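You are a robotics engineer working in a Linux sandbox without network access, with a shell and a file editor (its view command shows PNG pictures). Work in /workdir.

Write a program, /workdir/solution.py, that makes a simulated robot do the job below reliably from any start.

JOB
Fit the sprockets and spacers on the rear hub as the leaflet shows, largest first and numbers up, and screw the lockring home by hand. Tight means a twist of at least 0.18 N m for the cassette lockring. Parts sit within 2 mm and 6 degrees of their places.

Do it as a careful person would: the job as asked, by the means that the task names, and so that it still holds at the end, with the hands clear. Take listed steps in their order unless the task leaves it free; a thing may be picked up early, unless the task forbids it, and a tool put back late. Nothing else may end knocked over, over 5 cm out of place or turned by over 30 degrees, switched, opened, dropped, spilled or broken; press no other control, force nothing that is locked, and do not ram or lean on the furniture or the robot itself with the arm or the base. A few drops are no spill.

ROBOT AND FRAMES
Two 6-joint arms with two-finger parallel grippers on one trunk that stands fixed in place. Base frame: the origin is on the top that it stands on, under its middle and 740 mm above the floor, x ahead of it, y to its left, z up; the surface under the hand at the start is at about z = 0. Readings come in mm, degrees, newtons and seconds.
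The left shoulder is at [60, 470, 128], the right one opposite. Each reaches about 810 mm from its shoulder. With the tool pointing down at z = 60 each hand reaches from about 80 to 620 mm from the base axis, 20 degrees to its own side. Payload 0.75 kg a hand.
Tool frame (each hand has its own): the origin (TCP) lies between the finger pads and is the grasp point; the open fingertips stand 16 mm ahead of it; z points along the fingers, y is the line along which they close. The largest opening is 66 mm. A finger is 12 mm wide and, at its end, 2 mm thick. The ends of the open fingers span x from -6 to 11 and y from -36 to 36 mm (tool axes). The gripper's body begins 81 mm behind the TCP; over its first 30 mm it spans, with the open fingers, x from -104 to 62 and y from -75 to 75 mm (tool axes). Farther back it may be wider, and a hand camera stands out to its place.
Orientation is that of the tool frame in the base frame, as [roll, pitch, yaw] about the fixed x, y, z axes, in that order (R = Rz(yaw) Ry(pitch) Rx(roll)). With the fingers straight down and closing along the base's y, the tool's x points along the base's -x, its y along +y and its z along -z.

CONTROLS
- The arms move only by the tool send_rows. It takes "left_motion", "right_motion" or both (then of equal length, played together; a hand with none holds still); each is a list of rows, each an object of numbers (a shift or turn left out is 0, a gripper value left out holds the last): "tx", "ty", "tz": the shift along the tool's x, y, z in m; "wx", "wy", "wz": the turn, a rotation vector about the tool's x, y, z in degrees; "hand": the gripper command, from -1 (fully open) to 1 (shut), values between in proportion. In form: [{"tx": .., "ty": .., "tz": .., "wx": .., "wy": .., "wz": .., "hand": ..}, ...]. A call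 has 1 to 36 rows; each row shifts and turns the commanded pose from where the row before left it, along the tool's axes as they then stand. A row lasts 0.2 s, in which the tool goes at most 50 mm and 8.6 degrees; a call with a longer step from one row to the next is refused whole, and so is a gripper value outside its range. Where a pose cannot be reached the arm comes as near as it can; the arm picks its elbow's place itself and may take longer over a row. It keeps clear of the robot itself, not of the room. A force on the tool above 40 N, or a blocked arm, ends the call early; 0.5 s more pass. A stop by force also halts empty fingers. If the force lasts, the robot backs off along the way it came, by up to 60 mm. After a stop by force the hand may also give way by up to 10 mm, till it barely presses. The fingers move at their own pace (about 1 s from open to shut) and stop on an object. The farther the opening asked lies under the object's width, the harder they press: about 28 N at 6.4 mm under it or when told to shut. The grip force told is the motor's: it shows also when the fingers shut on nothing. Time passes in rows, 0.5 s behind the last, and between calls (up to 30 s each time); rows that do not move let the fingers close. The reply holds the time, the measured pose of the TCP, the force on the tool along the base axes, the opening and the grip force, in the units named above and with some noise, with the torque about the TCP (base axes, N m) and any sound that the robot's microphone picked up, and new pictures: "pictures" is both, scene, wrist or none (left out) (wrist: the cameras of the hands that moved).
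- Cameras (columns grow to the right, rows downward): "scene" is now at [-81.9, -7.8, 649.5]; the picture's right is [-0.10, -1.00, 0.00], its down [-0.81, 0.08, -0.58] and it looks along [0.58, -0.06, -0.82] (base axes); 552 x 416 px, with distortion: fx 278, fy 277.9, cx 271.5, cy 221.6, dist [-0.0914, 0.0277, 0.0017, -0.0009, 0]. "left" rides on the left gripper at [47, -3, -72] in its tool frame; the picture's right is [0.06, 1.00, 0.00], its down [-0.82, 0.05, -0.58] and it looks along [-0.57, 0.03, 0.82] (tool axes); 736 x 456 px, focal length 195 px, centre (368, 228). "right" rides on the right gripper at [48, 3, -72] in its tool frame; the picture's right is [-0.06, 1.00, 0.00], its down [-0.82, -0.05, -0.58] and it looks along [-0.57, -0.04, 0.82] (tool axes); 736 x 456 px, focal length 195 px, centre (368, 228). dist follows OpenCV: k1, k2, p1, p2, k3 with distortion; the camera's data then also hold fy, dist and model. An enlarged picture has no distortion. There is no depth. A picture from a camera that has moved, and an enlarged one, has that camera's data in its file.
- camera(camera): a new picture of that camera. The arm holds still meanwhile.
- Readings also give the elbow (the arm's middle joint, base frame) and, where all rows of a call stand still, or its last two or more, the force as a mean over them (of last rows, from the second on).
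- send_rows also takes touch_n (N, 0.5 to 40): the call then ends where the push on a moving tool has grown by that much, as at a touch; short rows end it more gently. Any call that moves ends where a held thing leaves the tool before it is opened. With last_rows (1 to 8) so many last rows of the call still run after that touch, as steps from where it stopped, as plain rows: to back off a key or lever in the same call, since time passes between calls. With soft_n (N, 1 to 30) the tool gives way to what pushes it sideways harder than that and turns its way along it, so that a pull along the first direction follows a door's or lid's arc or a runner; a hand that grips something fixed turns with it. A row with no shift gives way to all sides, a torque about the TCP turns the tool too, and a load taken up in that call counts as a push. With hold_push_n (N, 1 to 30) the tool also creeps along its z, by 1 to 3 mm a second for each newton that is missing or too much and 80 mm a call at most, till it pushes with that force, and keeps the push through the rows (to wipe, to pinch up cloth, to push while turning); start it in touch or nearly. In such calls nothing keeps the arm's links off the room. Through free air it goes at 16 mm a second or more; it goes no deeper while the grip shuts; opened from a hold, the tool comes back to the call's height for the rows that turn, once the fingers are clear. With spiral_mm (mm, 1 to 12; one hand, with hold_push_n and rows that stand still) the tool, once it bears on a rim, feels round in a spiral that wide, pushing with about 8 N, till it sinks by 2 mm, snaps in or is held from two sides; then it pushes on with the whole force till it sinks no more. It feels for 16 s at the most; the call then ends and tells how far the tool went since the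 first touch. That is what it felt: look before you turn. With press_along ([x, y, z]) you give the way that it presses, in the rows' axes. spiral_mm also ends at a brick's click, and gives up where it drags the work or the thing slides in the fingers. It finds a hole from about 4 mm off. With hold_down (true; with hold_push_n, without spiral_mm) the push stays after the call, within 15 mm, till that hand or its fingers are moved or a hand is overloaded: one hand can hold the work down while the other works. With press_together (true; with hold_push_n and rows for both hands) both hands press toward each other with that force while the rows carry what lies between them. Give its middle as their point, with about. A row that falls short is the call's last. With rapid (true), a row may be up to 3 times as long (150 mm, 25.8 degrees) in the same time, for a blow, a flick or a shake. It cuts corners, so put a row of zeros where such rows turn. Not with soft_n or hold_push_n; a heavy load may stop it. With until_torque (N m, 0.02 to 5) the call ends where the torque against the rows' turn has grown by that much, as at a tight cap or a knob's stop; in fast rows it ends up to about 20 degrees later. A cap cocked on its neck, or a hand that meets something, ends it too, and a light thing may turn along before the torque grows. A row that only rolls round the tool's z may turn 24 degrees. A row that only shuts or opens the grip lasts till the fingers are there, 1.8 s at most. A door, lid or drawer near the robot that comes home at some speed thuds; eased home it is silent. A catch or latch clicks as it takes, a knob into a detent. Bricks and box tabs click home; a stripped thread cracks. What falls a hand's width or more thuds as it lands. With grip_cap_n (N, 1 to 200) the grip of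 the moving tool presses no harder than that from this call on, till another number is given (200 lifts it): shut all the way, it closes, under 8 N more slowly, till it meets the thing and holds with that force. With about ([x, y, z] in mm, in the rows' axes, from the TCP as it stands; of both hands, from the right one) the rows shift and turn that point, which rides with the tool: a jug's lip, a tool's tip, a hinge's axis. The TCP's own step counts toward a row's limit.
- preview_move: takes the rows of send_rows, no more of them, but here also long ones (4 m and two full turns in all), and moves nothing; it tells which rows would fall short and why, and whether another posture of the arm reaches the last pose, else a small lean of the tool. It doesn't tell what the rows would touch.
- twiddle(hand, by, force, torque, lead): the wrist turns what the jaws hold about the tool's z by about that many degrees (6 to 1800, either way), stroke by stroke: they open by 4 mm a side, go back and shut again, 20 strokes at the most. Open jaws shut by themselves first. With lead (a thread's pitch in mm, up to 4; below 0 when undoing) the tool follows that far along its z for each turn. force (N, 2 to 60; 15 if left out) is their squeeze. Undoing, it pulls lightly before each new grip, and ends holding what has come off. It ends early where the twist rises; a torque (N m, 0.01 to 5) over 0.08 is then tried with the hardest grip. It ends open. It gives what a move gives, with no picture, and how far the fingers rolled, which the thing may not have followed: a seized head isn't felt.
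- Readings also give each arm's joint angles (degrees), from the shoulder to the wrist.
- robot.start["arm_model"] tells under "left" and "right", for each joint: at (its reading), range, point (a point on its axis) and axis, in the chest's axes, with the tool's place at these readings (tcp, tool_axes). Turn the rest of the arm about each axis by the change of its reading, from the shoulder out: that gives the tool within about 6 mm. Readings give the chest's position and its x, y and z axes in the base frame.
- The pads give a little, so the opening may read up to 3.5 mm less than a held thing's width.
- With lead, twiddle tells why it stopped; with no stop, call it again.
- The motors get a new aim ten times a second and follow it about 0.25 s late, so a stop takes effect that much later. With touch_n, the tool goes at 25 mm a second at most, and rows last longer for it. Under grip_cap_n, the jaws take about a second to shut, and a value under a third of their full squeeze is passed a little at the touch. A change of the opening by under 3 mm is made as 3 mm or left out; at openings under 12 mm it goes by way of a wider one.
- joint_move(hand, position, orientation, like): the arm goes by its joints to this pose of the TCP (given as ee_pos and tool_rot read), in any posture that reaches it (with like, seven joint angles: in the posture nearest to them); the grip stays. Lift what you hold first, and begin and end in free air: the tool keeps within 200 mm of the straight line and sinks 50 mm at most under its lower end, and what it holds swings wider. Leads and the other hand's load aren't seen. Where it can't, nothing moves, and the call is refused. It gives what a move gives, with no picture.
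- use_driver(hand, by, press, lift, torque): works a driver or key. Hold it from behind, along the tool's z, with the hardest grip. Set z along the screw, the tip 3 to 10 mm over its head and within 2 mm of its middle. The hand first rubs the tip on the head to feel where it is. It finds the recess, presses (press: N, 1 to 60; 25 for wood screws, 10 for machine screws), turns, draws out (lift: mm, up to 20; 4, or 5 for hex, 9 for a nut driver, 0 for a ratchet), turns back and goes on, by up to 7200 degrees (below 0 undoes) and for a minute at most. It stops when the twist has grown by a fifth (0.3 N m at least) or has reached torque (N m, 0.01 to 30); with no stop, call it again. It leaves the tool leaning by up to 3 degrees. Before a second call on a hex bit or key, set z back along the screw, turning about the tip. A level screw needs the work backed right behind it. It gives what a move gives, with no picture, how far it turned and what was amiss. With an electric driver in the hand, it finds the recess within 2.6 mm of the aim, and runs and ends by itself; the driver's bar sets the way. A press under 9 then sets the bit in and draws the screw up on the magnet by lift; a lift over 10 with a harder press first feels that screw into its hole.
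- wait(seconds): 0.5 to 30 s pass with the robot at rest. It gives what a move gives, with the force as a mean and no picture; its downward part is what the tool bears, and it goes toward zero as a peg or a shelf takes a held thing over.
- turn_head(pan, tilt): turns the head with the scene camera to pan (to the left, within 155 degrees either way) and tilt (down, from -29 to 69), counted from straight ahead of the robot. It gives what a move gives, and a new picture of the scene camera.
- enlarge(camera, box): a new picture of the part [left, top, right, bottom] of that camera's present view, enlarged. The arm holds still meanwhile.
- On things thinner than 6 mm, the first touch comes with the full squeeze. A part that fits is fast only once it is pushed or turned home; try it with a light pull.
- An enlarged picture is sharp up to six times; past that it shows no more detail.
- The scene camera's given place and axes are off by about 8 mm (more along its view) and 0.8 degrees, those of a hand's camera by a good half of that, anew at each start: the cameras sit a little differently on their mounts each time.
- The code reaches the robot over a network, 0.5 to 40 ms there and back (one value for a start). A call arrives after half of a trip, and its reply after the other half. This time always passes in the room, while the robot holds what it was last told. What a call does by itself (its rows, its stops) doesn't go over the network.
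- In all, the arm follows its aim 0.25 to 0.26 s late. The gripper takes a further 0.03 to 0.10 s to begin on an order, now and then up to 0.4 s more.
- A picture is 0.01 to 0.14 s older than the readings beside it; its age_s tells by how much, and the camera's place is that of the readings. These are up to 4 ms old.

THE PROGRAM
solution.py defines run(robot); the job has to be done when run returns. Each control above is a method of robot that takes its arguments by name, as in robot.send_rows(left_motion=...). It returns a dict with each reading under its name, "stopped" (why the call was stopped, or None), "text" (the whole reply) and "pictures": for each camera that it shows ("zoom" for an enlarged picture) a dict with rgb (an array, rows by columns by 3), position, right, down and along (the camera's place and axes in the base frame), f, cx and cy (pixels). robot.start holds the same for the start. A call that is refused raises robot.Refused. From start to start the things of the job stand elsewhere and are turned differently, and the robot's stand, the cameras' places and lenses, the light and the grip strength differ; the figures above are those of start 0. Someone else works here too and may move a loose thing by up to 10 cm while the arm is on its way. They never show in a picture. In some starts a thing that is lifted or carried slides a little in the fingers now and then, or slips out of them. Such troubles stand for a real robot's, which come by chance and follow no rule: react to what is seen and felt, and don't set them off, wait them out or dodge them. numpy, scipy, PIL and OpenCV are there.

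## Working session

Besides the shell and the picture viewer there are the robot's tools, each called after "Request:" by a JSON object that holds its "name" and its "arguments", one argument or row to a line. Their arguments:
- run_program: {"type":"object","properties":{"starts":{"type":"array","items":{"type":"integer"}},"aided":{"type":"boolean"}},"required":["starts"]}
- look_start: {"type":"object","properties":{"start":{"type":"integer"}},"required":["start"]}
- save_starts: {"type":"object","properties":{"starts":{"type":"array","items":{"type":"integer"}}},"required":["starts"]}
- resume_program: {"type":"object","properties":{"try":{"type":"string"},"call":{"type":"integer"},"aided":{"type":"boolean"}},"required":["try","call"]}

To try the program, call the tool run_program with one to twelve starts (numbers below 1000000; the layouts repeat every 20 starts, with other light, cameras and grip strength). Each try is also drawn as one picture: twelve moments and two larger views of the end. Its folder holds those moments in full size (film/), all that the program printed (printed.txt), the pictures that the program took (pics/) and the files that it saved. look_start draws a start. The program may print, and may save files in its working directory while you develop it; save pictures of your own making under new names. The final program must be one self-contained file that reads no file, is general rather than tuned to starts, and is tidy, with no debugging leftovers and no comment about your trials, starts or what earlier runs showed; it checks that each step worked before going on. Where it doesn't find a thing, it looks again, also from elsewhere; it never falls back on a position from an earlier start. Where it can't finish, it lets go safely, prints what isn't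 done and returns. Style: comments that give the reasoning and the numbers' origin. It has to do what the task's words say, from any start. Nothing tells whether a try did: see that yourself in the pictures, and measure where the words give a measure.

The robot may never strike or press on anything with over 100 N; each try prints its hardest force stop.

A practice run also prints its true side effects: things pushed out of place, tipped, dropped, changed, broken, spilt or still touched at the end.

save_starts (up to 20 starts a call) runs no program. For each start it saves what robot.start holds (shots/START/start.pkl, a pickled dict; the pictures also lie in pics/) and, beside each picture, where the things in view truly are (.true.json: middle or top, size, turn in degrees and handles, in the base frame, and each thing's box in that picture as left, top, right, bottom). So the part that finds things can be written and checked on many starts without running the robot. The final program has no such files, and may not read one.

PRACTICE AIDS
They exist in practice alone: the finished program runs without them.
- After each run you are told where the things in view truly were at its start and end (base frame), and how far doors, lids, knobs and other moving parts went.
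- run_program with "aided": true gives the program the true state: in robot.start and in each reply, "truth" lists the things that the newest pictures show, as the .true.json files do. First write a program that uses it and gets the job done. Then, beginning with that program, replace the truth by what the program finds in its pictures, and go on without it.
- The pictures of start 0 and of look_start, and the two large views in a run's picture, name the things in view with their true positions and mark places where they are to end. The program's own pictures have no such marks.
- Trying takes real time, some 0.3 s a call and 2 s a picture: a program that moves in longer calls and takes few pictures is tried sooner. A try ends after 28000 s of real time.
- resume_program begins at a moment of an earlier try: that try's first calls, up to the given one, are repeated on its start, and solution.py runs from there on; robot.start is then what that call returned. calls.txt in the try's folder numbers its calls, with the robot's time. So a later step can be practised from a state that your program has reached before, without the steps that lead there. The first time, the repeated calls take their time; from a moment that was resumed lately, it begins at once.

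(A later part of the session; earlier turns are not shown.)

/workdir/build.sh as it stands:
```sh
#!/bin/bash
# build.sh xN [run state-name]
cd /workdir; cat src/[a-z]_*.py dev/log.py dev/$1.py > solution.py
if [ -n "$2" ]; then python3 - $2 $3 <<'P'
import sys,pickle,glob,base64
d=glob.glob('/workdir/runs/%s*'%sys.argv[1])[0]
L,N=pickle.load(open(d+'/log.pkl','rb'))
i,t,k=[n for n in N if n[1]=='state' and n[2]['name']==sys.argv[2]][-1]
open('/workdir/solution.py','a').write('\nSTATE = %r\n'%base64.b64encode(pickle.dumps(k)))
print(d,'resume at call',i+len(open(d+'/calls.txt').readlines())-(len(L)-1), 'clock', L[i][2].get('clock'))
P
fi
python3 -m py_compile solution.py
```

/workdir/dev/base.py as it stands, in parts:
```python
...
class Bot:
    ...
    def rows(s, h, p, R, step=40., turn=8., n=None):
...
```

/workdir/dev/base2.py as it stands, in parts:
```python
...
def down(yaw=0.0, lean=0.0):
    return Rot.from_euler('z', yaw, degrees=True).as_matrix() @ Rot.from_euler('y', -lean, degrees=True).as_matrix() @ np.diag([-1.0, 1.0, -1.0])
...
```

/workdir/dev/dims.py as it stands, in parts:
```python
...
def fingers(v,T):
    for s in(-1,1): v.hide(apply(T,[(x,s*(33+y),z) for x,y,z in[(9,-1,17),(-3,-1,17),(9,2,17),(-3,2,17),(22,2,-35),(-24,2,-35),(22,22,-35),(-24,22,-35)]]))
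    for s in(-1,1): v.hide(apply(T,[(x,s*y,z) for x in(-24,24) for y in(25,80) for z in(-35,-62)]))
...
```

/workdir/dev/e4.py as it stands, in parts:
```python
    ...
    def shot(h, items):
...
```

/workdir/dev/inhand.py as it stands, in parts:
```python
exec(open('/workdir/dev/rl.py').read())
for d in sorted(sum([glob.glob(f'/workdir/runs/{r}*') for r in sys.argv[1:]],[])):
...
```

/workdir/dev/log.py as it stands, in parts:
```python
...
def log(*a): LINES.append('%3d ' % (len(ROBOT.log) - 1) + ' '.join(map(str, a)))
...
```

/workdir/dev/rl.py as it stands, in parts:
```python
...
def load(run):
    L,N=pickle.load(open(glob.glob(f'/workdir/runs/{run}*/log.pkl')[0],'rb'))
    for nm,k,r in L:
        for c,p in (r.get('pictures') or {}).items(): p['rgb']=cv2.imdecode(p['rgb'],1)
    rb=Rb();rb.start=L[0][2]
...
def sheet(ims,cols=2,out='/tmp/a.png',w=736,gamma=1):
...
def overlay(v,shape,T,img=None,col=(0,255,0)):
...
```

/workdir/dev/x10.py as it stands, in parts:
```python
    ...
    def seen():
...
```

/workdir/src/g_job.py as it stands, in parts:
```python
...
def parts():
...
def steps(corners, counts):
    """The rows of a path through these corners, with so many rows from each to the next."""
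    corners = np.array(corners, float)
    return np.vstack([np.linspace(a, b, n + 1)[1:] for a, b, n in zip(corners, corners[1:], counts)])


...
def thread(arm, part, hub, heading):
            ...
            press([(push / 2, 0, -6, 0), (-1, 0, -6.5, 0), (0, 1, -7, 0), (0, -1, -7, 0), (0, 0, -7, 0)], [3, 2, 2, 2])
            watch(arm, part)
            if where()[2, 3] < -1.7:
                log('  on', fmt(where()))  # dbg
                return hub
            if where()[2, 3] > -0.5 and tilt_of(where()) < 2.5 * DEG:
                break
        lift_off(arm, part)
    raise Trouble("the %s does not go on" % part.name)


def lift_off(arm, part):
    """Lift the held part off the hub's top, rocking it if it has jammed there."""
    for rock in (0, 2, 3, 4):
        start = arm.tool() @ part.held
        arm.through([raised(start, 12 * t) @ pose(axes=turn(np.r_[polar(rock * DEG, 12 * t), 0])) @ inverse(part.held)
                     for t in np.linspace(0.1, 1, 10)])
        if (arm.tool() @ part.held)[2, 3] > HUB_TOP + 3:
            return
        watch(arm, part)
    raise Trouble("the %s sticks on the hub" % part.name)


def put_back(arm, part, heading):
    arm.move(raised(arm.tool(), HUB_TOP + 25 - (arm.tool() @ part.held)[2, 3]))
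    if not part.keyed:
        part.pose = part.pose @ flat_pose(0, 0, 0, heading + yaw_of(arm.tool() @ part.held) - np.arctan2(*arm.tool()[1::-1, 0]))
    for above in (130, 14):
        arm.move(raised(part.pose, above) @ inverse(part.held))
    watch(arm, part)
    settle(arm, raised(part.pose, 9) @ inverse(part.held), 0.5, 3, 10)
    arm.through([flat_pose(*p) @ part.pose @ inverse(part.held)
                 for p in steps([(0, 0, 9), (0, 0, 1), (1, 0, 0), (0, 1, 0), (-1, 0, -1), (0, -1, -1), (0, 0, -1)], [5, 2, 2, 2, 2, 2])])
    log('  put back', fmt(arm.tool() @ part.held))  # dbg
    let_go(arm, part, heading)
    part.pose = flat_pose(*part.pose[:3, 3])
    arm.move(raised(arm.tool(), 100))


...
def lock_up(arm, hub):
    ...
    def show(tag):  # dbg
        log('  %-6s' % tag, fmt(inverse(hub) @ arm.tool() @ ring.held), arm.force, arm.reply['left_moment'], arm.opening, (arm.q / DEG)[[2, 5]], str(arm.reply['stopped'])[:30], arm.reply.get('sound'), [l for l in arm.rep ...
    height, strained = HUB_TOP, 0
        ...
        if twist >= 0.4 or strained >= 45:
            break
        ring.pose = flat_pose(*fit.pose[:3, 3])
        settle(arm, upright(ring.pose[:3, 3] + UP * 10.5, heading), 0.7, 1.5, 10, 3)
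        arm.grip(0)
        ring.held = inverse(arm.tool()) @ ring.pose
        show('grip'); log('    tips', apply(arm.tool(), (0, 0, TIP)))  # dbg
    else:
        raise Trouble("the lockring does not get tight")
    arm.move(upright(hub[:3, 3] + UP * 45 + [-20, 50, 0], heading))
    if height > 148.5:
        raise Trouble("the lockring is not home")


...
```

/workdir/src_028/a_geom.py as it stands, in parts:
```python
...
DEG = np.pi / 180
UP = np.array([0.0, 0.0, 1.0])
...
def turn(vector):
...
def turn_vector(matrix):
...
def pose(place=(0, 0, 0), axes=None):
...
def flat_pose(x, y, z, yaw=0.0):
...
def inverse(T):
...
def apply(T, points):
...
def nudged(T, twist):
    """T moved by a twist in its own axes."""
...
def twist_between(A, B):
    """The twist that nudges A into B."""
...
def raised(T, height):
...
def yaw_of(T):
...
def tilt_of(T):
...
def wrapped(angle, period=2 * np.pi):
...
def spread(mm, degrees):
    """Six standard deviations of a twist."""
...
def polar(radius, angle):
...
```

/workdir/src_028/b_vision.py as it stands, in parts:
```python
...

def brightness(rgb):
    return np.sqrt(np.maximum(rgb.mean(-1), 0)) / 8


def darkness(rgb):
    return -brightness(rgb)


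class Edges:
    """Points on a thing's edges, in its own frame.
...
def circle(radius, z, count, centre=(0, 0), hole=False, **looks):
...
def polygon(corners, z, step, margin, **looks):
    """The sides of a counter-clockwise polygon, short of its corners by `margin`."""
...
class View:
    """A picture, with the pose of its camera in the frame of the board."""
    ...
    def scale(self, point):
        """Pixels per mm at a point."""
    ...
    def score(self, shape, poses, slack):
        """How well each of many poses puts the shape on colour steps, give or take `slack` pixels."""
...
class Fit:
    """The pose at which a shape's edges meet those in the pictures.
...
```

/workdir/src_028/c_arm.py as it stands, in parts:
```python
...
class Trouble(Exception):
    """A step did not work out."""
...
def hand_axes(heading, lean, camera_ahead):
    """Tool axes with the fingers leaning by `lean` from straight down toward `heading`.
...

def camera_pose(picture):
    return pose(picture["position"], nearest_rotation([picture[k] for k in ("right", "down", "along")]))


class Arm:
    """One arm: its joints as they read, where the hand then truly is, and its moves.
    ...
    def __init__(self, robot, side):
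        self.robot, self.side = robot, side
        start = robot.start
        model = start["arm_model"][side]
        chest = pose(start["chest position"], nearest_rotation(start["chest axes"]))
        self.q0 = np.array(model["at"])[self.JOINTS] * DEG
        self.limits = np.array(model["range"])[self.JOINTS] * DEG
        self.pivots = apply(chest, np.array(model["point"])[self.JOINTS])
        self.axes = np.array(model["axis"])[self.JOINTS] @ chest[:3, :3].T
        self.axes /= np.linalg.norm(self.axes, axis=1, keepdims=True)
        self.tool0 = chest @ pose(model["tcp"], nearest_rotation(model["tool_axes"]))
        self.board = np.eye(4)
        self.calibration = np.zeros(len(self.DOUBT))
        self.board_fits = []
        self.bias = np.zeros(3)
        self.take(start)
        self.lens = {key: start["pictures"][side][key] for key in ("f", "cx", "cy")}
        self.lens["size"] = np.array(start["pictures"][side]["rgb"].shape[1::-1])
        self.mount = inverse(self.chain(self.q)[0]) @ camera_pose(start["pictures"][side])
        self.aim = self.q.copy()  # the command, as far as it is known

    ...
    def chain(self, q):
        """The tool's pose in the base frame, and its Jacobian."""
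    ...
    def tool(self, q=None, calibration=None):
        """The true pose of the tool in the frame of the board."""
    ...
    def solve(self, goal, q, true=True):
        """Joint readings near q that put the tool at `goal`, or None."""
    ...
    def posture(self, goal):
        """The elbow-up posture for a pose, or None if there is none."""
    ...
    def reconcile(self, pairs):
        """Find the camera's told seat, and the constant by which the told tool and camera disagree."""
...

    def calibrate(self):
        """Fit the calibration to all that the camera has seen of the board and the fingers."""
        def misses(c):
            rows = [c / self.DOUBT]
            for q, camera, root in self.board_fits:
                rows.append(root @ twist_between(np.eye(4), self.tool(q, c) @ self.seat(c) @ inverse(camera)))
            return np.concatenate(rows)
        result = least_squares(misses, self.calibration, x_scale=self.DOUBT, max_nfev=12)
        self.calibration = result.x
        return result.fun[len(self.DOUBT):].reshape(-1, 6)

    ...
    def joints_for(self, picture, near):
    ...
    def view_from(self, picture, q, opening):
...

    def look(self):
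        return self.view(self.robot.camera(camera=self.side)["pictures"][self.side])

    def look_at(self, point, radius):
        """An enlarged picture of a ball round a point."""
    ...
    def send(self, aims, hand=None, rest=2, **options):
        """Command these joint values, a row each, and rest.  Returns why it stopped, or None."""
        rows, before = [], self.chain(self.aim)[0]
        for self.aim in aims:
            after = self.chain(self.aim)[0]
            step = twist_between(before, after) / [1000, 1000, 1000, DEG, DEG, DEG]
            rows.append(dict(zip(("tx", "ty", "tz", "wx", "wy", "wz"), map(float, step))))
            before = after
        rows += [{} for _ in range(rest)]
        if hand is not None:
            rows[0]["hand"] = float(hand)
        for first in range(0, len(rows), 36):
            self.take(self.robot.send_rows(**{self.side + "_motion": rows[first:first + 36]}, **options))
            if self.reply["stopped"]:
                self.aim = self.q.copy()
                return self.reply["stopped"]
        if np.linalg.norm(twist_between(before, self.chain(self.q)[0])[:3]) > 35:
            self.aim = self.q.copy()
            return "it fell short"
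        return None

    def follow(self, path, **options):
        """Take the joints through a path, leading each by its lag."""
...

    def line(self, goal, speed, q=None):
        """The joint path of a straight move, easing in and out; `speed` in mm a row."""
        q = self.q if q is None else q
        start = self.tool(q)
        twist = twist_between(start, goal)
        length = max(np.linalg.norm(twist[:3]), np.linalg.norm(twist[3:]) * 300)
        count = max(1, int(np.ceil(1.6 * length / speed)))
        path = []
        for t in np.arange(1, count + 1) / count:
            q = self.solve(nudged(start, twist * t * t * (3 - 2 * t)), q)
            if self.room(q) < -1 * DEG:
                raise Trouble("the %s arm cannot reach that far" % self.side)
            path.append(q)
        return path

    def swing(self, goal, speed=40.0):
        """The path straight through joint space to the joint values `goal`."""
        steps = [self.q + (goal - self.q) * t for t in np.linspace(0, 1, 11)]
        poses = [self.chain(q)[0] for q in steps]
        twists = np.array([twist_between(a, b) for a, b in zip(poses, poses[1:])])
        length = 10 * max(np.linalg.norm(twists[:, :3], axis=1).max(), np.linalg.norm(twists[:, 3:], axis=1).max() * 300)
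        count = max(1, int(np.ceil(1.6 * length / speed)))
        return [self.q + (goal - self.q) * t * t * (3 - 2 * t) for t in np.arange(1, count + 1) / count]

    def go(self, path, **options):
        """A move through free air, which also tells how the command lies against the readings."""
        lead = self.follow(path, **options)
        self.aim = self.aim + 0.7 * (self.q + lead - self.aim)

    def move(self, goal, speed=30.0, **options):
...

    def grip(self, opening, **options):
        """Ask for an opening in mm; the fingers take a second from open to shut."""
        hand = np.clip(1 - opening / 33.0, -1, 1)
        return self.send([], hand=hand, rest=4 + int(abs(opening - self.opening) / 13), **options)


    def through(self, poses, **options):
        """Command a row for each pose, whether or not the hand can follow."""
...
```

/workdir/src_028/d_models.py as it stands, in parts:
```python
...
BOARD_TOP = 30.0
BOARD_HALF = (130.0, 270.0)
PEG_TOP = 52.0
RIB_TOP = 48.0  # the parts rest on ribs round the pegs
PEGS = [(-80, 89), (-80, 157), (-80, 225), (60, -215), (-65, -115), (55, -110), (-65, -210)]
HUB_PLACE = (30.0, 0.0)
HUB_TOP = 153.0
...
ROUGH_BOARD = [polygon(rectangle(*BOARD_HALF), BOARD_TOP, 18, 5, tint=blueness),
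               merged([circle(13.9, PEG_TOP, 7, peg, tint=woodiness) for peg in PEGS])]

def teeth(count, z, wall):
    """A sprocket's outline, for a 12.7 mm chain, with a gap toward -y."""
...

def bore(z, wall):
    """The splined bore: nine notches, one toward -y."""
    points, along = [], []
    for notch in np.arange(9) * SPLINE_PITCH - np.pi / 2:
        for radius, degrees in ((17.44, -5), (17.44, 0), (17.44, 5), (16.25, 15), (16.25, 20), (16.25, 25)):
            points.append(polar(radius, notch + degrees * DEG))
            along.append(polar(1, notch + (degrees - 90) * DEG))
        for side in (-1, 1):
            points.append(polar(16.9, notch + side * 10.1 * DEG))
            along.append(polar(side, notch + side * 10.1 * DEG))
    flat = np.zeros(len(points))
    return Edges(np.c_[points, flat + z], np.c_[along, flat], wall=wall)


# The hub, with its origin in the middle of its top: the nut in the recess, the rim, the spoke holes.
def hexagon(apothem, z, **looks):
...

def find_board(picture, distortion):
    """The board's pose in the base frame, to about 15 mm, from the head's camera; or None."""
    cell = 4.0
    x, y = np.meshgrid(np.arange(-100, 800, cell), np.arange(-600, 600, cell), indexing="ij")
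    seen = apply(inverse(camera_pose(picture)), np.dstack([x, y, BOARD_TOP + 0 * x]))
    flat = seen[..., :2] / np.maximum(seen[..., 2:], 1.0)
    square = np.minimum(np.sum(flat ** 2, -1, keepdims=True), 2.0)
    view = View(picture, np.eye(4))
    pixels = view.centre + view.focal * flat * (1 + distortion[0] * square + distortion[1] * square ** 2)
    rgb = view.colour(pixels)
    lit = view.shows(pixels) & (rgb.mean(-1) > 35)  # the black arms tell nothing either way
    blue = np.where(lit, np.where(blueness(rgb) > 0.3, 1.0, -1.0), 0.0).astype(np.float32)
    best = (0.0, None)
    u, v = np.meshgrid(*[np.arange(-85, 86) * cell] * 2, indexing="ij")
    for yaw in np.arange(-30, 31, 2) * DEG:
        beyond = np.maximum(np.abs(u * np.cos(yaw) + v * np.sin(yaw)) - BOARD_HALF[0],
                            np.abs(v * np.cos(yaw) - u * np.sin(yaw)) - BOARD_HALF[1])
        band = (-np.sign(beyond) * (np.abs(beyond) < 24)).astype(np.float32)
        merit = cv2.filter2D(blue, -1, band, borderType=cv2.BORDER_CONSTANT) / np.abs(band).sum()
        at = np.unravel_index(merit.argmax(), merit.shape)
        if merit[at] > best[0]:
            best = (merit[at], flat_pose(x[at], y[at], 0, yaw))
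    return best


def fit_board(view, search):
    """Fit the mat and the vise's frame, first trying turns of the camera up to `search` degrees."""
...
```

```bash
cd /workdir && cp -r src src_033 && cat > src/e_cal.py <<'E'


# ---------------------------------------------------------------------------
# Getting about, and calibrating a hand against the board
# ---------------------------------------------------------------------------

TIP = 16.0  # the fingertips stand this far ahead of the tool's origin
TRAVEL_HEIGHT = HUB_TOP + 27  # of the fingertips: clears the hub with a part in hand and a sagging arm


def tips_at(place, axes):
    """The tool pose that puts the point between the fingertips at `place`."""
    return pose(np.asarray(place, float) - TIP * axes[:, 2], axes)


def tips_of(tool):
    return apply(tool, (0, 0, TIP))


def aloft(tool):
    return raised(tool, max(0.0, TRAVEL_HEIGHT - tips_of(tool)[2]))


def azimuth(arm, place):
    """The direction from the arm's shoulder to a place."""
    x, y = np.asarray(place[:2]) - apply(inverse(arm.board), arm.pivots[0])[:2]
    return np.arctan2(y, x)


def rise(arm):
    if tips_of(arm.tool())[2] < TRAVEL_HEIGHT - 8:
        arm.move(aloft(arm.tool()))


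def travel(arm, goal, **options):
    """Go to a pose: straight if it is close by, else up, over everything and down."""
    twist = twist_between(arm.tool(), goal)
    if np.linalg.norm(twist[:3]) > 45 or np.linalg.norm(twist[3:]) > 20 * DEG:
        q = arm.posture(aloft(goal))
        if q is None:
            raise Trouble("the %s arm cannot reach that far" % arm.side)
        rise(arm)
        arm.go(arm.swing(q), **options)
    arm.move(goal, **options)


def settle(arm, goal, across, height, speed=30.0, tries=4):
    """Move again until the fingertips are within so many mm: the joints stick and slip."""
    for _ in range(tries):
        arm.move(goal, speed)
        miss = tips_of(arm.tool()) - tips_of(goal)
        if np.linalg.norm(miss[:2]) < across and abs(miss[2]) < height:
            return


def park(arm, camera_ahead=True):
    """Put the hand to its own side, high up and out of the other's way."""
    axes = hand_axes(-0.1 * arm.sign, 0.35, camera_ahead)
    rise(arm)
    arm.go(arm.swing(arm.posture(inverse(arm.board) @ pose((270, 280 * arm.sign, 230), axes))))


def heading_for(arm, goals, preferred):
    """The heading near the preferred one that keeps the joints well off their limits at all `goals`."""
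    def merit(heading):
        postures = [arm.posture(goal) for goal in goals(heading)]
        room = min(arm.room(q) for q in postures)
        if room < 0:
            return -np.inf
        return min(room, 8 * DEG) - 0.2 * abs(heading - preferred)
    for span in (40, 176):
        best = max(preferred + np.arange(-span, span + 1, 8) * DEG, key=merit)
        if merit(best) > -np.inf:
            return best
    raise Trouble("the %s arm finds no posture" % arm.side)


# Where the left hand looks at the board from (mirrored for the right): the place of the
# fingertips, heading, lean, camera ahead.  They vary every joint over its working range.
STATIONS = [(-70, 120, 230, 10, 0, False), (-90, 170, 140, 60, -15, False), (-60, 110, 200, -60, 5, False),
            (-50, 40, 200, 0, 25, False), (-20, 40, 200, 30, 30, True), (-40, 170, 130, 40, 20, True),
            (20, 170, 140, 70, 0, True)]


def sight(arm, shot, search):
    """What a picture tells of the camera's pose against the board."""
    view = arm.view_from(*shot)
    fit = fit_board(view, search)
    log('   station share %.2f found %d' % (fit.share, fit.found))  # dbg
    return shot[1], inverse(fit.pose) @ view.camera, fit.root


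def calibrate(arm):
    """Look at the board from several postures until the hand's true place is known.  True if it is."""
    shots, pairs, sights = [], [], []
    arm.calibration = np.zeros_like(arm.calibration)
    for x, y, z, heading, lean, camera_ahead in STATIONS:
        place = (x, y * arm.sign, z)
        axes = hand_axes(azimuth(arm, place) + arm.sign * heading * DEG, lean * DEG, camera_ahead)
        q = arm.posture(tips_at(place, axes))
        if q is None:
            continue
        arm.go(arm.swing(q))
        picture = arm.robot.camera(camera=arm.side)["pictures"][arm.side]
        pairs.append((arm.reading, camera_pose(picture)))
        shots.append((picture, arm.joints_for(picture, arm.q), arm.opening))
        # The hand starts up to 6 degrees off; each picture narrows that down.
        sights.append(sight(arm, shots[-1], (8, 6, 4, 4, 2, 2, 2)[len(sights)]))
        arm.calibrate(sights)
    arm.reconcile(pairs)
    shots = [(picture, arm.joints_for(picture, q), opening) for picture, q, opening in shots]
    arm.calibrate([(shot[1], *seen[1:]) for shot, seen in zip(shots, sights)])
    # Fit all pictures again, from where the calibration now puts them.
    misses = arm.calibrate([sight(arm, shot, 0) for shot in shots])
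    log(arm.side, 'calibrated', misses)  # dbg
    # Right fits agree to within some 6 standard deviations; a wrong edge is off by tens.
    return len(misses) >= 5 and misses.max() < 15
E
python3 - <<'P'
import re
s=open('/workdir/src/c_arm.py').read()
s=s.replace('''        self.robot, self.side = robot, side
''','''        self.robot, self.side, self.sign = robot, side, 1 if side == "left" else -1
''')
s=s.replace("        self.board_fits = []\n","")
s=s.replace('''    def calibrate(self):
        """Fit the calibration to all that the camera has seen of the board and the fingers."""''','''    def calibrate(self, sights):
        """Fit the calibration to the camera's sights of the board.  Returns how far each is missed."""''')
s=s.replace("for q, camera, root in self.board_fits:","for q, camera, root in sights:")
s=s.replace("return result.fun[len(self.DOUBT):].reshape(-1, 6)","return np.linalg.norm(result.fun[len(self.DOUBT):].reshape(-1, 6), axis=1)")
s=s.replace('''    def look(self):
        return self.view(self.robot.camera(camera=self.side)["pictures"][self.side])

''','')
old=s[s.index("    def grip(self, opening"):]
new='''    def through(self, poses):
        """Command a row for each pose, whether or not the hand can follow: it gives by about 1.5 N a mm."""
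        self.follow(self.path(poses))

    def grip(self, opening):
        """Ask for an opening in mm; the fingers take a second from open to shut."""
        self.send([], hand=hand_for(opening), rest=4 + int(abs(opening - self.opening) / 13))

    def relax(self):
        """Take back the command to where the hand is, so that it does not spring on when it lets go."""
        self.send([self.q])

    def roll(self, degrees, pace, **options):
        """Turn the wrist alone, `pace` degrees a row."""
        shares = np.linspace(0, 1, int(np.ceil(abs(degrees) / pace)) + 1)[1:]
        return self.send([self.aim + np.eye(6)[5] * degrees * DEG * share for share in shares], **options)
'''
s=s.replace(old,new)
old=s[s.index("    def line(self, goal"):s.index("    def swing(self")]
new='''    def path(self, poses):
        """The joint values for each of a row of poses."""
        path = [self.q]
        for goal in poses:
            path.append(self.solve(goal, path[-1]))
            if self.room(path[-1]) < -1 * DEG:
                raise Trouble("the %s arm cannot reach that far" % self.side)
        return path[1:]

    def line(self, goal, speed):
        """The joint path of a straight move; `speed` in mm a row."""
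        start = self.tool()
        twist = twist_between(start, goal)
        return self.path([nudged(start, twist * share) for share in eased(stride(twist) / speed)])

'''
s=s.replace(old,new)
old=s[s.index("    def swing(self"):s.index("    def go(self")]
new='''    def swing(self, goal, speed=40.0):
        """The path straight through joint space to the joint values `goal`."""
        poses = [self.chain(q)[0] for q in np.linspace(self.q, goal, 11)]
        length = 10 * max(stride(twist_between(a, b)) for a, b in zip(poses, poses[1:]))
        return [self.q + (goal - self.q) * share for share in eased(length / speed)]

'''
s=s.replace(old,new)
s=s.replace('''def camera_pose(picture):''','''def hand_for(opening):
    """The gripper command for an opening in mm."""
    return float(np.clip(1 - opening / 33.0, -1, 1))


def stride(twist):
    """The length of a step in mm; a row may go 50 mm or 8.6 degrees, so a radian counts as 300."""
    return max(np.linalg.norm(twist[:3]), 300 * np.linalg.norm(twist[3:]))


def eased(rows):
    """Shares of a way, easing in and out, that go no faster than it would in so many even rows."""
    t = np.linspace(0, 1, max(1, int(np.ceil(1.6 * rows))) + 1)[1:]
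    return t * t * (3 - 2 * t)


def camera_pose(picture):''')
s=s.replace('rows[0]["hand"] = float(hand)','rows[0]["hand"] = hand')
open('/workdir/src/c_arm.py','w').write(s)
P
git -C /workdir status 2>/dev/null | head -1; sed -n 195,285p src/c_arm.py
```

```text
    def send(self, aims, hand=None, rest=2, **options):
        """Command these joint values, a row each, and rest.  Returns why it stopped, or None."""
        rows, before = [], self.chain(self.aim)[0]
        for self.aim in aims:
            after = self.chain(self.aim)[0]
            step = twist_between(before, after) / [1000, 1000, 1000, DEG, DEG, DEG]
            rows.append(dict(zip(("tx", "ty", "tz", "wx", "wy", "wz"), map(float, step))))
            before = after
        rows += [{} for _ in range(rest)]
        if hand is not None:
            rows[0]["hand"] = hand
        for first in range(0, len(rows), 36):
            self.take(self.robot.send_rows(**{self.side + "_motion": rows[first:first + 36]}, **options))
            if self.reply["stopped"]:
                self.aim = self.q.copy()
                return self.reply["stopped"]
        if np.linalg.norm(twist_between(before, self.chain(self.q)[0])[:3]) > 35:
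            self.aim = self.q.copy()
            return "it fell short"
        return None

    def follow(self, path, **options):
        """Take the joints through a path, leading each by its lag."""
        start, aims = self.q, []
        lead = np.clip(self.aim - self.q, -self.LAG, self.LAG)
        for before, q in zip([start] + path, path):
            lead = np.clip(lead + 4 * (q - before), -self.LAG, self.LAG)
            aims.append(q + lead)
        stopped = self.send(aims, **options)
        if stopped:
            raise Trouble("the %s arm was stopped: %s" % (self.side, stopped))
        return lead

    def path(self, poses):
        """The joint values for each of a row of poses."""
        path = [self.q]
        for goal in poses:
            path.append(self.solve(goal, path[-1]))
            if self.room(path[-1]) < -1 * DEG:
                raise Trouble("the %s arm cannot reach that far" % self.side)
        return path[1:]

    def line(self, goal, speed):
        """The joint path of a straight move; `speed` in mm a row."""
        start = self.tool()
        twist = twist_between(start, goal)
        return self.path([nudged(start, twist * share) for share in eased(stride(twist) / speed)])

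    def swing(self, goal, speed=40.0):
        """The path straight through joint space to the joint values `goal`."""
        poses = [self.chain(q)[0] for q in np.linspace(self.q, goal, 11)]
        length = 10 * max(stride(twist_between(a, b)) for a, b in zip(poses, poses[1:]))
        return [self.q + (goal - self.q) * share for share in eased(length / speed)]

    def go(self, path, **options):
        """A move through free air, which also tells how the command lies against the readings."""
        lead = self.follow(path, **options)
        self.aim = self.aim + 0.7 * (self.q + lead - self.aim)

    def move(self, goal, speed=30.0, **options):
        self.go(self.line(goal, speed), **options)

    def through(self, poses):
        """Command a row for each pose, whether or not the hand can follow: it gives by about 1.5 N a mm."""
        self.follow(self.path(poses))

    def grip(self, opening):
        """Ask for an opening in mm; the fingers take a second from open to shut."""
        self.send([], hand=hand_for(opening), rest=4 + int(abs(opening - self.opening) / 13))

    def relax(self):
        """Take back the command to where the hand is, so that it does not spring on when it lets go."""
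        self.send([self.q])

    def roll(self, degrees, pace, **options):
        """Turn the wrist alone, `pace` degrees a row."""
        shares = np.linspace(0, 1, int(np.ceil(abs(degrees) / pace)) + 1)[1:]
        return self.send([self.aim + np.eye(6)[5] * degrees * DEG * share for share in shares], **options)
```

```bash
cd /workdir && python3 - <<'P'
s=open('/workdir/src/d_models.py').read()
old=s[s.index("# The hub, with its origin"):s.index("def find_board")]
new='''def hexagon(apothem, z):
    return polygon(polar(apothem / np.cos(30 * DEG), (np.arange(6) * 60 - 90) * DEG), z, 0.8, 0.8)


# The axle's nut in the recess of the hub, from the middle of the hub's top.  It shows through a held ring.
NUT = [hexagon(5.65, -2.0), hexagon(6.52, -2.7)]


'''
s=s.replace(old,new)
s=s.replace('''PEGS = [(-80, 89), (-80, 157), (-80, 225), (60, -215), (-65, -115), (55, -110), (-65, -210)]''','''PEGS = [(45, 175), (-80, 89), (60, -215), (-80, 157), (-65, -115), (-80, 225), (55, -110), (-65, -210)]''')
s=s.replace("for peg in PEGS])]","for peg in PEGS[1:]])]")
open('/workdir/src/d_models.py','w').write(s)
s=open('/workdir/src/b_vision.py').read()
s=s.replace('''def brightness(rgb):
    return np.sqrt(np.maximum(rgb.mean(-1), 0)) / 8


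def darkness(rgb):
    return -brightness(rgb)
''','''def greyness(rgb):
    return -4 * np.ptp(rgb, axis=-1) / (rgb.sum(-1) + 40)


def goldness(rgb):
    return 1.5 * (rgb[..., 0] + rgb[..., 1] - 2 * rgb[..., 2]) / (rgb.sum(-1) + 40)
''')
open('/workdir/src/b_vision.py','w').write(s)
P
rm src/f_work.py; cat > src/f_parts.py <<'E'


# ---------------------------------------------------------------------------
# The parts and the ways to hold them
# ---------------------------------------------------------------------------

class Grip:
    """A way to take a ring.

    The tool's point `pad` (x, z) goes to the ring's point `hold` (along the hand's heading,
    across it, up); by default that is the fingertips' lowest corner.  The shut fingers then
    stand `width` apart.  `deepest` is how much lower than that they may safely sit.
    """

    def __init__(self, hold, width, lean, camera_ahead=True, pad=None, deepest=2.5, wedged=False):
        x, z = pad or (-1.7 if camera_ahead else 8.3, TIP)
        self.tool = pose(hold, hand_axes(0, lean * DEG, camera_ahead)) @ pose((-x, 0, -z))
        self.width, self.deepest, self.wedged = width, deepest, wedged
        self.side = np.sign(hold[1])
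        self.open = min(width + 11, 66)

    def at(self, ring, heading, ahead=0.0, above=0.0):
        """The tool's pose at a ring, or so far ahead of and above that."""
        return ring @ flat_pose(0, 0, 0, heading - yaw_of(ring)) @ flat_pose(ahead, 0, above) @ self.tool


class Hold:
    """A ring in the fingers; `ring` is its pose in the tool's frame."""

    def __init__(self, grip, ring, heading):
        self.grip, self.bearing = grip, heading - yaw_of(ring)
        self.ring = self.meant = inverse(grip.at(ring, heading)) @ ring
        # A ring goes over a post tilted.  Held by its wall, it has that side high, so that
        # pressing down levels it; held across, it has the side away from the hand high.
        self.way = flat_pose(0, 0, 0, self.bearing + grip.side * 90 * DEG * WAY)

    def over(self, post, ahead, across, above, tilt):
        """The tool pose that holds the ring so far from a post's top; `ahead` is toward its high side."""
        ring = post @ self.way @ pose((ahead, across, above), turn((0, -tilt * DEG, 0))) @ inverse(self.way)
        return ring @ inverse(self.ring)

    def against(self, post, tool):
        """The ring's pose against a post, in those same directions."""
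        return inverse(post @ self.way) @ tool @ self.ring @ self.way


WAY = 1


class Part:
    """A ring-shaped part; its origin is the middle of its underside.

    `shape` holds its edges, outline first, and `rough` circles that fit it at any turn.
    `home` is where it is laid out and `seat` the height at which it belongs on the hub.
    """

    def __init__(self, name, shape, rough, radius, thickness, home, seat, grip, teeth=0):
        self.name, self.shape, self.rough, self.teeth = name, shape, rough, teeth
        self.radius, self.thickness, self.seat, self.grip = radius, thickness, seat, grip
        self.home = self.pose = flat_pose(*home)
        self.side = "left" if home[1] >= 0 else "right"
        self.hold = None

    def post(self, place, turned):
        """The pose for it at a place.  Sprockets are laid out in line with the hub's
        splines and keep that turn; a plain ring may take any."""
        return flat_pose(*place, 0.0 if self.teeth else turned)

    def stray_grips(self):
        """Grips that work on the bare mat: one finger in the bore and one outside."""
        wall = self.radius - BORE
        low = max(self.thickness - 5, -1)
        return [Grip((lean / 9 - 5, side * (BORE + wall / 2), low), wall - 1, lean, camera_ahead)
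                for lean in (3, 18, 33) for side in (-1, 1) for camera_ahead in (True, False)]


BORE = 16.8


def sprocket(name, count, thickness, peg, seat, grip):
    radius = 6.35 / np.sin(np.pi / count)
    rough = [circle(radius - 0.9, thickness, 24, tint=greyness), circle(radius - 0.9, thickness, 24),
             circle(BORE, thickness, 12, hole=True, tint=greyness), circle(BORE, thickness, 12, hole=True)]
    return Part(name, [teeth(count, thickness, 2), bore(thickness)], rough, radius + 0.4, thickness,
                (*peg, RIB_TOP), seat, grip, count)


def cluster(peg, seat):
    # The three joined sprockets are too wide for the hand and are taken by their wall, the
    # inner finger 5 mm down the bore.  That leaves 7 mm of the bore free for the hub.
    part = sprocket("sprocket cluster", 21, 12.2, peg, seat, Grip((-4.8, 29.3, 7.2), 27.5, 8))
    part.shape = [teeth(28, 2.2, 2.2), teeth(21, 12.2, 0), bore(12.2)]
    part.rough.append(circle(55.8, 2.2, 24, tint=greyness))
    part.reach = 59
    return part


def spacer(number, peg, seat):
    shape = [circle(20.85, 2.8, 72, tint=redness, wall=2.8), circle(17.6, 2.8, 72, hole=True, tint=redness, wall=2.8)]
    rough = [circle(22.5, 2.8, 24, tint=redness), circle(16.0, 2.8, 24, hole=True, tint=redness)]
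    return Part(number + " spacer", shape, rough, 20.85, 2.8, (*peg, RIB_TOP), seat, Grip((-1.5, 0, -2.5), 40.4, 24))


def lockring():
    shape = [circle(19.6, 13.4, 60), circle(10.5, 13.5, 48, hole=True)]
    rough = [circle(19.6, 13.4, 24, tint=goldness), circle(10.5, 13.4, 16, hole=True)]
    # Upright and on the axis of the wrist, which turns it.
    part = Part("lockring", shape, rough, 19.6, 13.5, (-82, 0, BOARD_TOP), 147, Grip((0, 0, 9), 37.6, 0, False, (0, TIP)))
    part.stray_grips = lambda: [Grip((lean / 9 - 5, 0, 8), 37.6, lean, camera_ahead)
                                for lean in (3, 18, 33) for camera_ahead in (True, False)]
    return part


def cassette():
    """The parts in the leaflet's order.  The hand leans so that its camera looks down on them."""
    # The 17-tooth is 70 mm across, 4 more than the hand opens.  The open fingers reach past its
    # middle and are drawn back until it wedges between their rear edges.
    wedge = Grip((4.5, 0, -1.5), 65, 35, pad=(-8.4, -3), deepest=3.5, wedged=True)
    return [cluster(PEGS[0], 122),
            spacer("first", PEGS[1], 134),
            sprocket("17-tooth sprocket", 17, 2, PEGS[2], 137, wedge),
            spacer("second", PEGS[3], 139),
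            sprocket("15-tooth sprocket", 15, 2, PEGS[4], 142, Grip((-1.5, 0, -3), 61.7, 28)),
            spacer("third", PEGS[5], 144),
            sprocket("13-tooth sprocket", 13, 2, PEGS[6], 147, Grip((-1.5, 0, -2.5), 53.8, 28)),
            # The fingertips must stay above the collar's foot, or they stand on the 13-tooth.
            sprocket("collared sprocket", 11, 5, PEGS[7], 149, Grip((-1.5, 0, 0.5), 45.8, 28, deepest=1.3)),
            lockring()]
E
sed -i 's/^def bore(z, wall):/def bore(z):/; s/np.c_\[along, flat\], wall=wall)/np.c_[along, flat])/' src/d_models.py; grep -n "def bore" -A14 src/d_models.py
```

```text
34:def bore(z):
35-    """The splined bore: nine notches, one toward -y."""
36-    points, along = [], []
37-    for notch in np.arange(9) * SPLINE_PITCH - np.pi / 2:
38-        for radius, degrees in ((17.44, -5), (17.44, 0), (17.44, 5), (16.25, 15), (16.25, 20), (16.25, 25)):
39-            points.append(polar(radius, notch + degrees * DEG))
40-            along.append(polar(1, notch + (degrees - 90) * DEG))
41-        for side in (-1, 1):
42-            points.append(polar(16.9, notch + side * 10.1 * DEG))
43-            along.append(polar(side, notch + side * 10.1 * DEG))
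44-    flat = np.zeros(len(points))
45-    return Edges(np.c_[points, flat + z], np.c_[along, flat])
46-
47-
48-def hexagon(apothem, z):
```

```bash
cd /workdir && ls -la src && sed -n 1,30p src/d_models.py && grep -n "HUB\b\|RIM\|SPOKE\|SHAPES" src/[a-f]_*.py
```

```text
total 80
drwxr-xr-x  2 agent agent  4096 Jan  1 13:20 .
drwxr-xr-x 11 agent agent  4096 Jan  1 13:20 ..
-rw-r--r--  1 agent agent  1840 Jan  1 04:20 a_geom.py
-rw-r--r--  1 agent agent  9450 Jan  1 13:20 b_vision.py
-rw-r--r--  1 agent agent 12795 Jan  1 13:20 c_arm.py
-rw-r--r--  1 agent agent  4983 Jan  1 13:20 d_models.py
-rw-r--r--  1 agent agent  4925 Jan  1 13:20 e_cal.py
-rw-r--r--  1 agent agent  6374 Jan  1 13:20 f_parts.py
-rw-r--r--  1 agent agent 15805 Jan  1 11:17 g_job.py

# ---------------------------------------------------------------------------
# The work board and the parts, measured in enlarged pictures.  The board's frame
# has its origin under the board's middle, on the table, with x away from the robot.
# ---------------------------------------------------------------------------

BOARD_TOP = 30.0
BOARD_HALF = (130.0, 270.0)
PEG_TOP = 52.0
RIB_TOP = 48.0  # the parts rest on ribs round the pegs
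PEGS = [(45, 175), (-80, 89), (60, -215), (-80, 157), (-65, -115), (-80, 225), (55, -110), (-65, -210)]
HUB_PLACE = (30.0, 0.0)
HUB_TOP = 153.0
SPLINE_PITCH = 40 * DEG

MAT = polygon(rectangle(129.6, 269.6) + (0.3, 0), BOARD_TOP, 5, 5, tint=blueness)
FRAME = polygon(rectangle(49.15, 59.15) + HUB_PLACE, 37.8, 4, 3, tint=lambda rgb: -blueness(rgb))
ROUGH_BOARD = [polygon(rectangle(*BOARD_HALF), BOARD_TOP, 18, 5, tint=blueness),
               merged([circle(13.9, PEG_TOP, 7, peg, tint=woodiness) for peg in PEGS[1:]])]


def teeth(count, z, wall):
    """A sprocket's outline, for a 12.7 mm chain, with a gap toward -y."""
    tip = 6.35 / np.sin(np.pi / count) + 1.7

    def outline(u):
        depth = np.interp(np.abs(u - np.round(u)), [0, .06, .12, .18, .25, .32, .38, .44, .5],
                          [5.16, 4.97, 4.57, 3.62, 2.18, 0.93, 0.05, 0, 0])
        return np.c_[polar(tip - depth, (u / count - 0.25) * 2 * np.pi), z + 0 * u]
    u = np.add.outer(np.arange(count), [-.45, -.3, -.2, -.09, 0, .09, .2, .3, .45]).ravel()
```

```bash
cd /workdir && rm src/g_job.py && python3 - <<'P'
s=open('/workdir/src/f_parts.py').read()
s=s.replace("self.radius, self.thickness, self.seat, self.grip = radius, thickness, seat, grip","self.radius, self.reach, self.thickness, self.seat, self.grip = radius, radius, thickness, seat, grip")
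s=s.replace("Grip((-4.8, 29.3, 7.2), 27.5, 8)","Grip((-4.8, 29.3, 7.4), 27.5, 8)")
s=s.replace("Grip((0, 0, 9), 37.6, 0, False, (0, TIP))","Grip((0, 0, 10), 37.6, 0, False, (0, TIP))")
s+='''

class Relief:
    """How high the board and the things on it stand, on a grid of millimetres, with 2 to spare."""

    def __init__(self, parts):
        discs = [(HUB_PLACE, 30, 116), (HUB_PLACE, 17.5, HUB_TOP)]  # the flanges and the splines
        for peg in PEGS:
            discs += [(peg, 22, RIB_TOP), (peg, 15, PEG_TOP)]
        for part in parts:
            x, y, z = part.pose[:3, 3]
            discs += [((x, y), part.reach, z + min(part.thickness, 7.2)), ((x, y), part.radius, z + part.thickness)]
        x, y = np.ogrid[-500:500, -500:500]
        self.tops = np.where(x > 200, 265.0, 0.0) + 0 * y  # the leaflet stands behind the board
        for (u, v), half, top in (((0, 0), BOARD_HALF, BOARD_TOP), (HUB_PLACE, (51, 61), 38), (HUB_PLACE, (42, 52), 48)):
            self.tops = np.maximum(self.tops, top * ((np.abs(x - u) < half[0]) & (np.abs(y - v) < half[1])))
        for (u, v), radius, top in discs:
            self.tops = np.maximum(self.tops, top * (np.hypot(x - u, y - v) < radius + 2))

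    def under(self, points):
        cells = np.clip(np.rint(points[..., :2]).astype(int) + 500, 0, 999)
        return self.tops[cells[..., 0], cells[..., 1]]

    def clearance(self, tool, opening):
        """How far the hand stays clear.  Its tips may touch; farther up it should keep some way off."""
        sections = [(16, (-2, 8.5), (0, 3)), (0, (-7.5, 12), (0, 9)), (-18, (-14, 0, 15), (0, 17)),
                    (-35, (-21, 0, 19), (0, 26)), (-60, (-24, 0, 24), (0, 24, 47))]
        fingers = [(x, side * (opening / 2 + y), z) for z, xs, ys in sections for x in xs for y in ys for side in (-1, 1)]
        body = [(x, y, -81) for x in np.linspace(-104, 62, 13) for y in np.linspace(-75, 75, 11)]
        camera = [(x, y, -60) for x in (40, 58, 75) for y in (-20, 0, 20)]
        hand = np.array(fingers + body + camera)
        points = apply(tool, hand)
        return np.min(points[:, 2] - self.under(points) - np.clip(0.15 * (TIP - hand[:, 2]), 0, 8) + 3)
'''
open('/workdir/src/f_parts.py','w').write(s)
P
cat > src/g_see.py <<'E'


# ---------------------------------------------------------------------------
# Seeing the parts.  A right fit finds 50 to 95 % of its edge points, a wrong one under 40.
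# ---------------------------------------------------------------------------

REACHES = (3, 2, 1.2, 0.7, 0.4, 0.4)


def apart(A, B):
    """The level distance between two poses, or between a stack of poses and one."""
    return np.linalg.norm(A[..., :2, 3] - B[:2, 3], axis=-1)


def likeliest(view, shape, poses, slack, count=1):
    """The poses that score best, with a slack in mm."""
    pixels = max(1.0, slack * view.scale(poses[len(poses) // 2, :3, 3]))
    return poses[np.argsort(-view.score(shape, poses, pixels))[:count]]


def scattered(centre, doubt, count):
    """Motions that scatter a thing at random round the pose `centre`."""
    twists = np.random.default_rng(0).normal(size=(count, 6)) * doubt
    poses = np.tile(np.eye(4), (count, 1, 1))
    poses[:, :3, :3], poses[:, :3, 3] = Rotation.from_rotvec(twists[:, 3:]).as_matrix(), twists[:, :3]
    return centre @ poses @ inverse(centre)


def best_of(fits):
    return max(fits, key=lambda fit: fit.found)


def see_hub(view, hub):
    """The hub's place, if its nut shows: the vise slides by a millimetre or so in its frame."""
    shifts = np.arange(-2.4, 2.5, 0.3)
    start, = likeliest(view, NUT, np.array([flat_pose(x, y, 0) @ hub for x in shifts for y in shifts]), 0.0)
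    fit = Fit([(view, NUT)], start, spread((0.5, 0.5, 0.1), (0.01, 0.01, 1)), (0.4, 0.3))
    note(view, NUT, fit, 'hub')  # dbg
    return flat_pose(*fit.pose[:2, 3], HUB_TOP) if fit.share > 0.35 else hub


def see_at_home(view, part):
    """Fit a part that lies level in its place, give or take its play on the peg."""
    shifts = np.arange(-4, 4.1)
    turns = yaw_of(part.pose) + np.arange(-9, 10, 3) * DEG if part.teeth else (0.0,)
    poses = np.array([part.home @ flat_pose(x, y, 0, a) for x in shifts for y in shifts for a in turns])
    start, = likeliest(view, part.shape, poses, 0.6)
    return Fit([(view, part.shape)], start, spread((3, 3, 0.7), (0.5, 0.5, 5)), REACHES[2:])


def see_on_hub(view, part, hub):
    """Fit a part that sits level on the hub, at any height.  The hub fills the bore, so that is left out."""
    shape = part.shape if part.name == "lockring" else part.shape[:-1]
    poses = np.array([flat_pose(*hub[:2, 3], z) for z in np.arange(part.seat - 1, HUB_TOP + 2)])
    return best_of(Fit([(view, shape)], start, spread((1, 1, 3), 3), REACHES[2:])
                   for start in likeliest(view, shape, poses, 0.3, 3))


def see_in_hand(view, part, guess, pad):
    """Fit a held part, which may have slid, or swung about the finger pads."""
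    def fit_from(start):
        return Fit([(view, part.shape)], start, spread(3, 6), REACHES)
    near = fit_from(guess)
    if near.share > 0.7:
        return near
    starts = list(likeliest(view, part.shape, scattered(pad, spread((2, 1, 2), (6, 8, 3)), 4000) @ guess, 0.8, 5))
    if part.teeth:
        starts += [guess @ flat_pose(0, 0, 0, a * DEG) for a in (-16, -12, -8, -4, 4, 8, 12, 16)]
    other = best_of(map(fit_from, starts))
    # A ring looks much the same at the mirrored tilt, so another pose must be clearly better.
    return other if other.found > 1.2 * near.found else near


def see_anyhow(view, part, poses):
    """Fit a part at any tilt and turn, from the likeliest of many rough poses."""
    def fit_from(start, shape):
        return Fit([(view, shape)], start, spread(5, 10), REACHES)
    fits = []
    for start in likeliest(view, part.rough, poses, 3.2, 8):
        start = Fit([(view, part.rough if part.teeth else part.shape)], start, spread(6, 12), (5, 4, 3)).pose
        if part.teeth:
            turns = np.array([flat_pose(0, 0, 0, a * DEG) for a in np.arange(0, 54, 1.5)])
            start, = likeliest(view, part.shape[:-1], start @ turns, 1.0)
        fits.append(fit_from(start, part.shape))
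    fit = best_of(fits)
    if part.teeth:
        # The teeth fit at every pitch; the nine notches of the bore tell which is right.
        turns = np.array([flat_pose(0, 0, 0, k * 2 * np.pi / part.teeth) for k in range(part.teeth)])
        fits = [fit_from(start, part.shape) for start in likeliest(view, part.shape, fit.pose @ turns, 0.3, 6)]
        # Where the pattern repeats, the part has most likely turned least.
        fit = max(fits, key=lambda fit: fit.found - 2 * abs(wrapped(yaw_of(fit.pose) - yaw_of(part.pose))))
    return fit


def resting_poses(part, place, relief):
    """Poses in which a part may have come to rest round a place: flat, or leaning on something."""
    shifts = np.arange(-126, 127, 3.0)
    places = np.stack(np.meshgrid(shifts, shifts, 0.0), -1).reshape(-1, 3) + np.r_[place, 0]
    underside = np.vstack([circle(part.reach - 3, 0, 12).points, circle(BORE + 2, 0, 8).points])
    tilts = [(0, 0)] + [(tilt, way) for tilt in (12, 25, 40) for way in range(0, 360, 45)]
    stacks = []
    for tilt, way in tilts:
        poses = np.tile(pose(axes=turn(np.r_[polar(tilt * DEG, way * DEG), 0])), (len(places), 1, 1))
        points = apply(poses[0], underside)
        poses[:, :3, 3] = places
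        poses[:, 2, 3] = np.max(relief.under(places[:, None] + points) - points[:, 2], 1)
        stacks.append(poses)
    # It may also have slid on along the mat, under the rim of another part.
    under = stacks[0].copy()
    under[:, 2, 3] = np.minimum(under[:, 2, 3], BOARD_TOP)
    return stacks + [under]
E
cat > src/h_job.py <<'E'


# ---------------------------------------------------------------------------
# The job
# ---------------------------------------------------------------------------

class Failure(Exception):
    """The job cannot be finished."""


def steps(corners, counts):
    """The rows of a path through these corners, with so many rows from each to the next."""
    corners = np.array(corners, float)
    return np.vstack([np.linspace(a, b, n + 1)[1:] for a, b, n in zip(corners, corners[1:], counts)])


class Job:
    def __init__(self, robot):
        self.robot = robot
        self.arms = {side: Arm(robot, side) for side in ("right", "left")}
        self.arm = None  # the one at work
        self.parts = cassette()
        self.hub = flat_pose(*HUB_PLACE, HUB_TOP)

    def use(self, side):
        """Go on with this arm, the other one standing aside."""
        if self.arm and self.arm.side != side:
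            park(self.arm)
        self.arm = self.arms[side]

    def others(self, part):
        return [other for other in self.parts if other is not part]

    # Finding things

    def survey(self, picture=None):
        """Find the board with the head's camera, then calibrate both hands against it."""
        for pan, tilt in ((0, 55), (0, 45), (25, 55), (-25, 55), (0, 65)):
            picture = picture or self.robot.turn_head(pan=pan, tilt=tilt)["pictures"]["scene"]
            merit, board = find_board(picture)
            picture = None
            # The board scores 0.6 to 0.9, as the arms hide more or less of it.
            if merit < 0.45:
                continue
            for arm in self.arms.values():
                arm.board = board
                park(arm, False)
            known = []
            for arm in self.arms.values():
                known.append(calibrate(arm))
                park(arm)
            if all(known):
                self.arm = None
                return
        raise Failure("the work board is not found")

    def find(self, part):
        """See where a part is: first where it should be, then all over the board and round it."""
        if apart(part.pose, self.hub) < 60 and self.look_on_hub(part):
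            return
        if apart(part.pose, part.home) < 15 and self.look_at_home(part):
            return
        if not self.search(part):
            # The board itself may have been shifted.
            self.survey()
            if not self.search(part):
                raise Failure("the %s is not found" % part.name)

    def hover(self, part, place):
        """Look at a place from just over it, with the hand set to take the part there."""
        self.use(part.side)
        place = flat_pose(*place[:3, 3], yaw_of(part.pose))
        travel(self.arm, part.grip.at(place, self.headings(part, place)[0], 0, 28), hand=hand_for(part.grip.open))
        return self.arm.look_at(apply(place, UP * part.thickness), part.reach + 12)

    def look_at_home(self, part):
        view = self.hover(part, part.home)
        fit = see_at_home(view, part)
        note(view, part.shape, fit, 'located')  # dbg
        if fit.share > 0.62:
            part.pose = flat_pose(*fit.pose[:2, 3], part.home[2, 3], yaw_of(fit.pose))
            return True
        return self.accept(part, view, scattered(part.home, spread((5, 5, 2), (7, 7, 0)), 4000) @ part.home)

    def look_on_hub(self, part):
        view = self.hover(part, self.hub)
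        self.hub = see_hub(view, self.hub)
        fit = see_on_hub(view, part, self.hub)
        note(view, part.shape, fit, 'SEATED', part.seat)  # dbg
        if fit.share > 0.45 and (fit.share > 0.7 or fit.pose[2, 3] < part.seat + 2):
            part.pose = fit.pose
            return True
        return self.accept(part, view, scattered(self.hub, spread((4, 4, 4), (9, 9, 0)), 6000) @ self.hub)

    def accept(self, part, view, poses):
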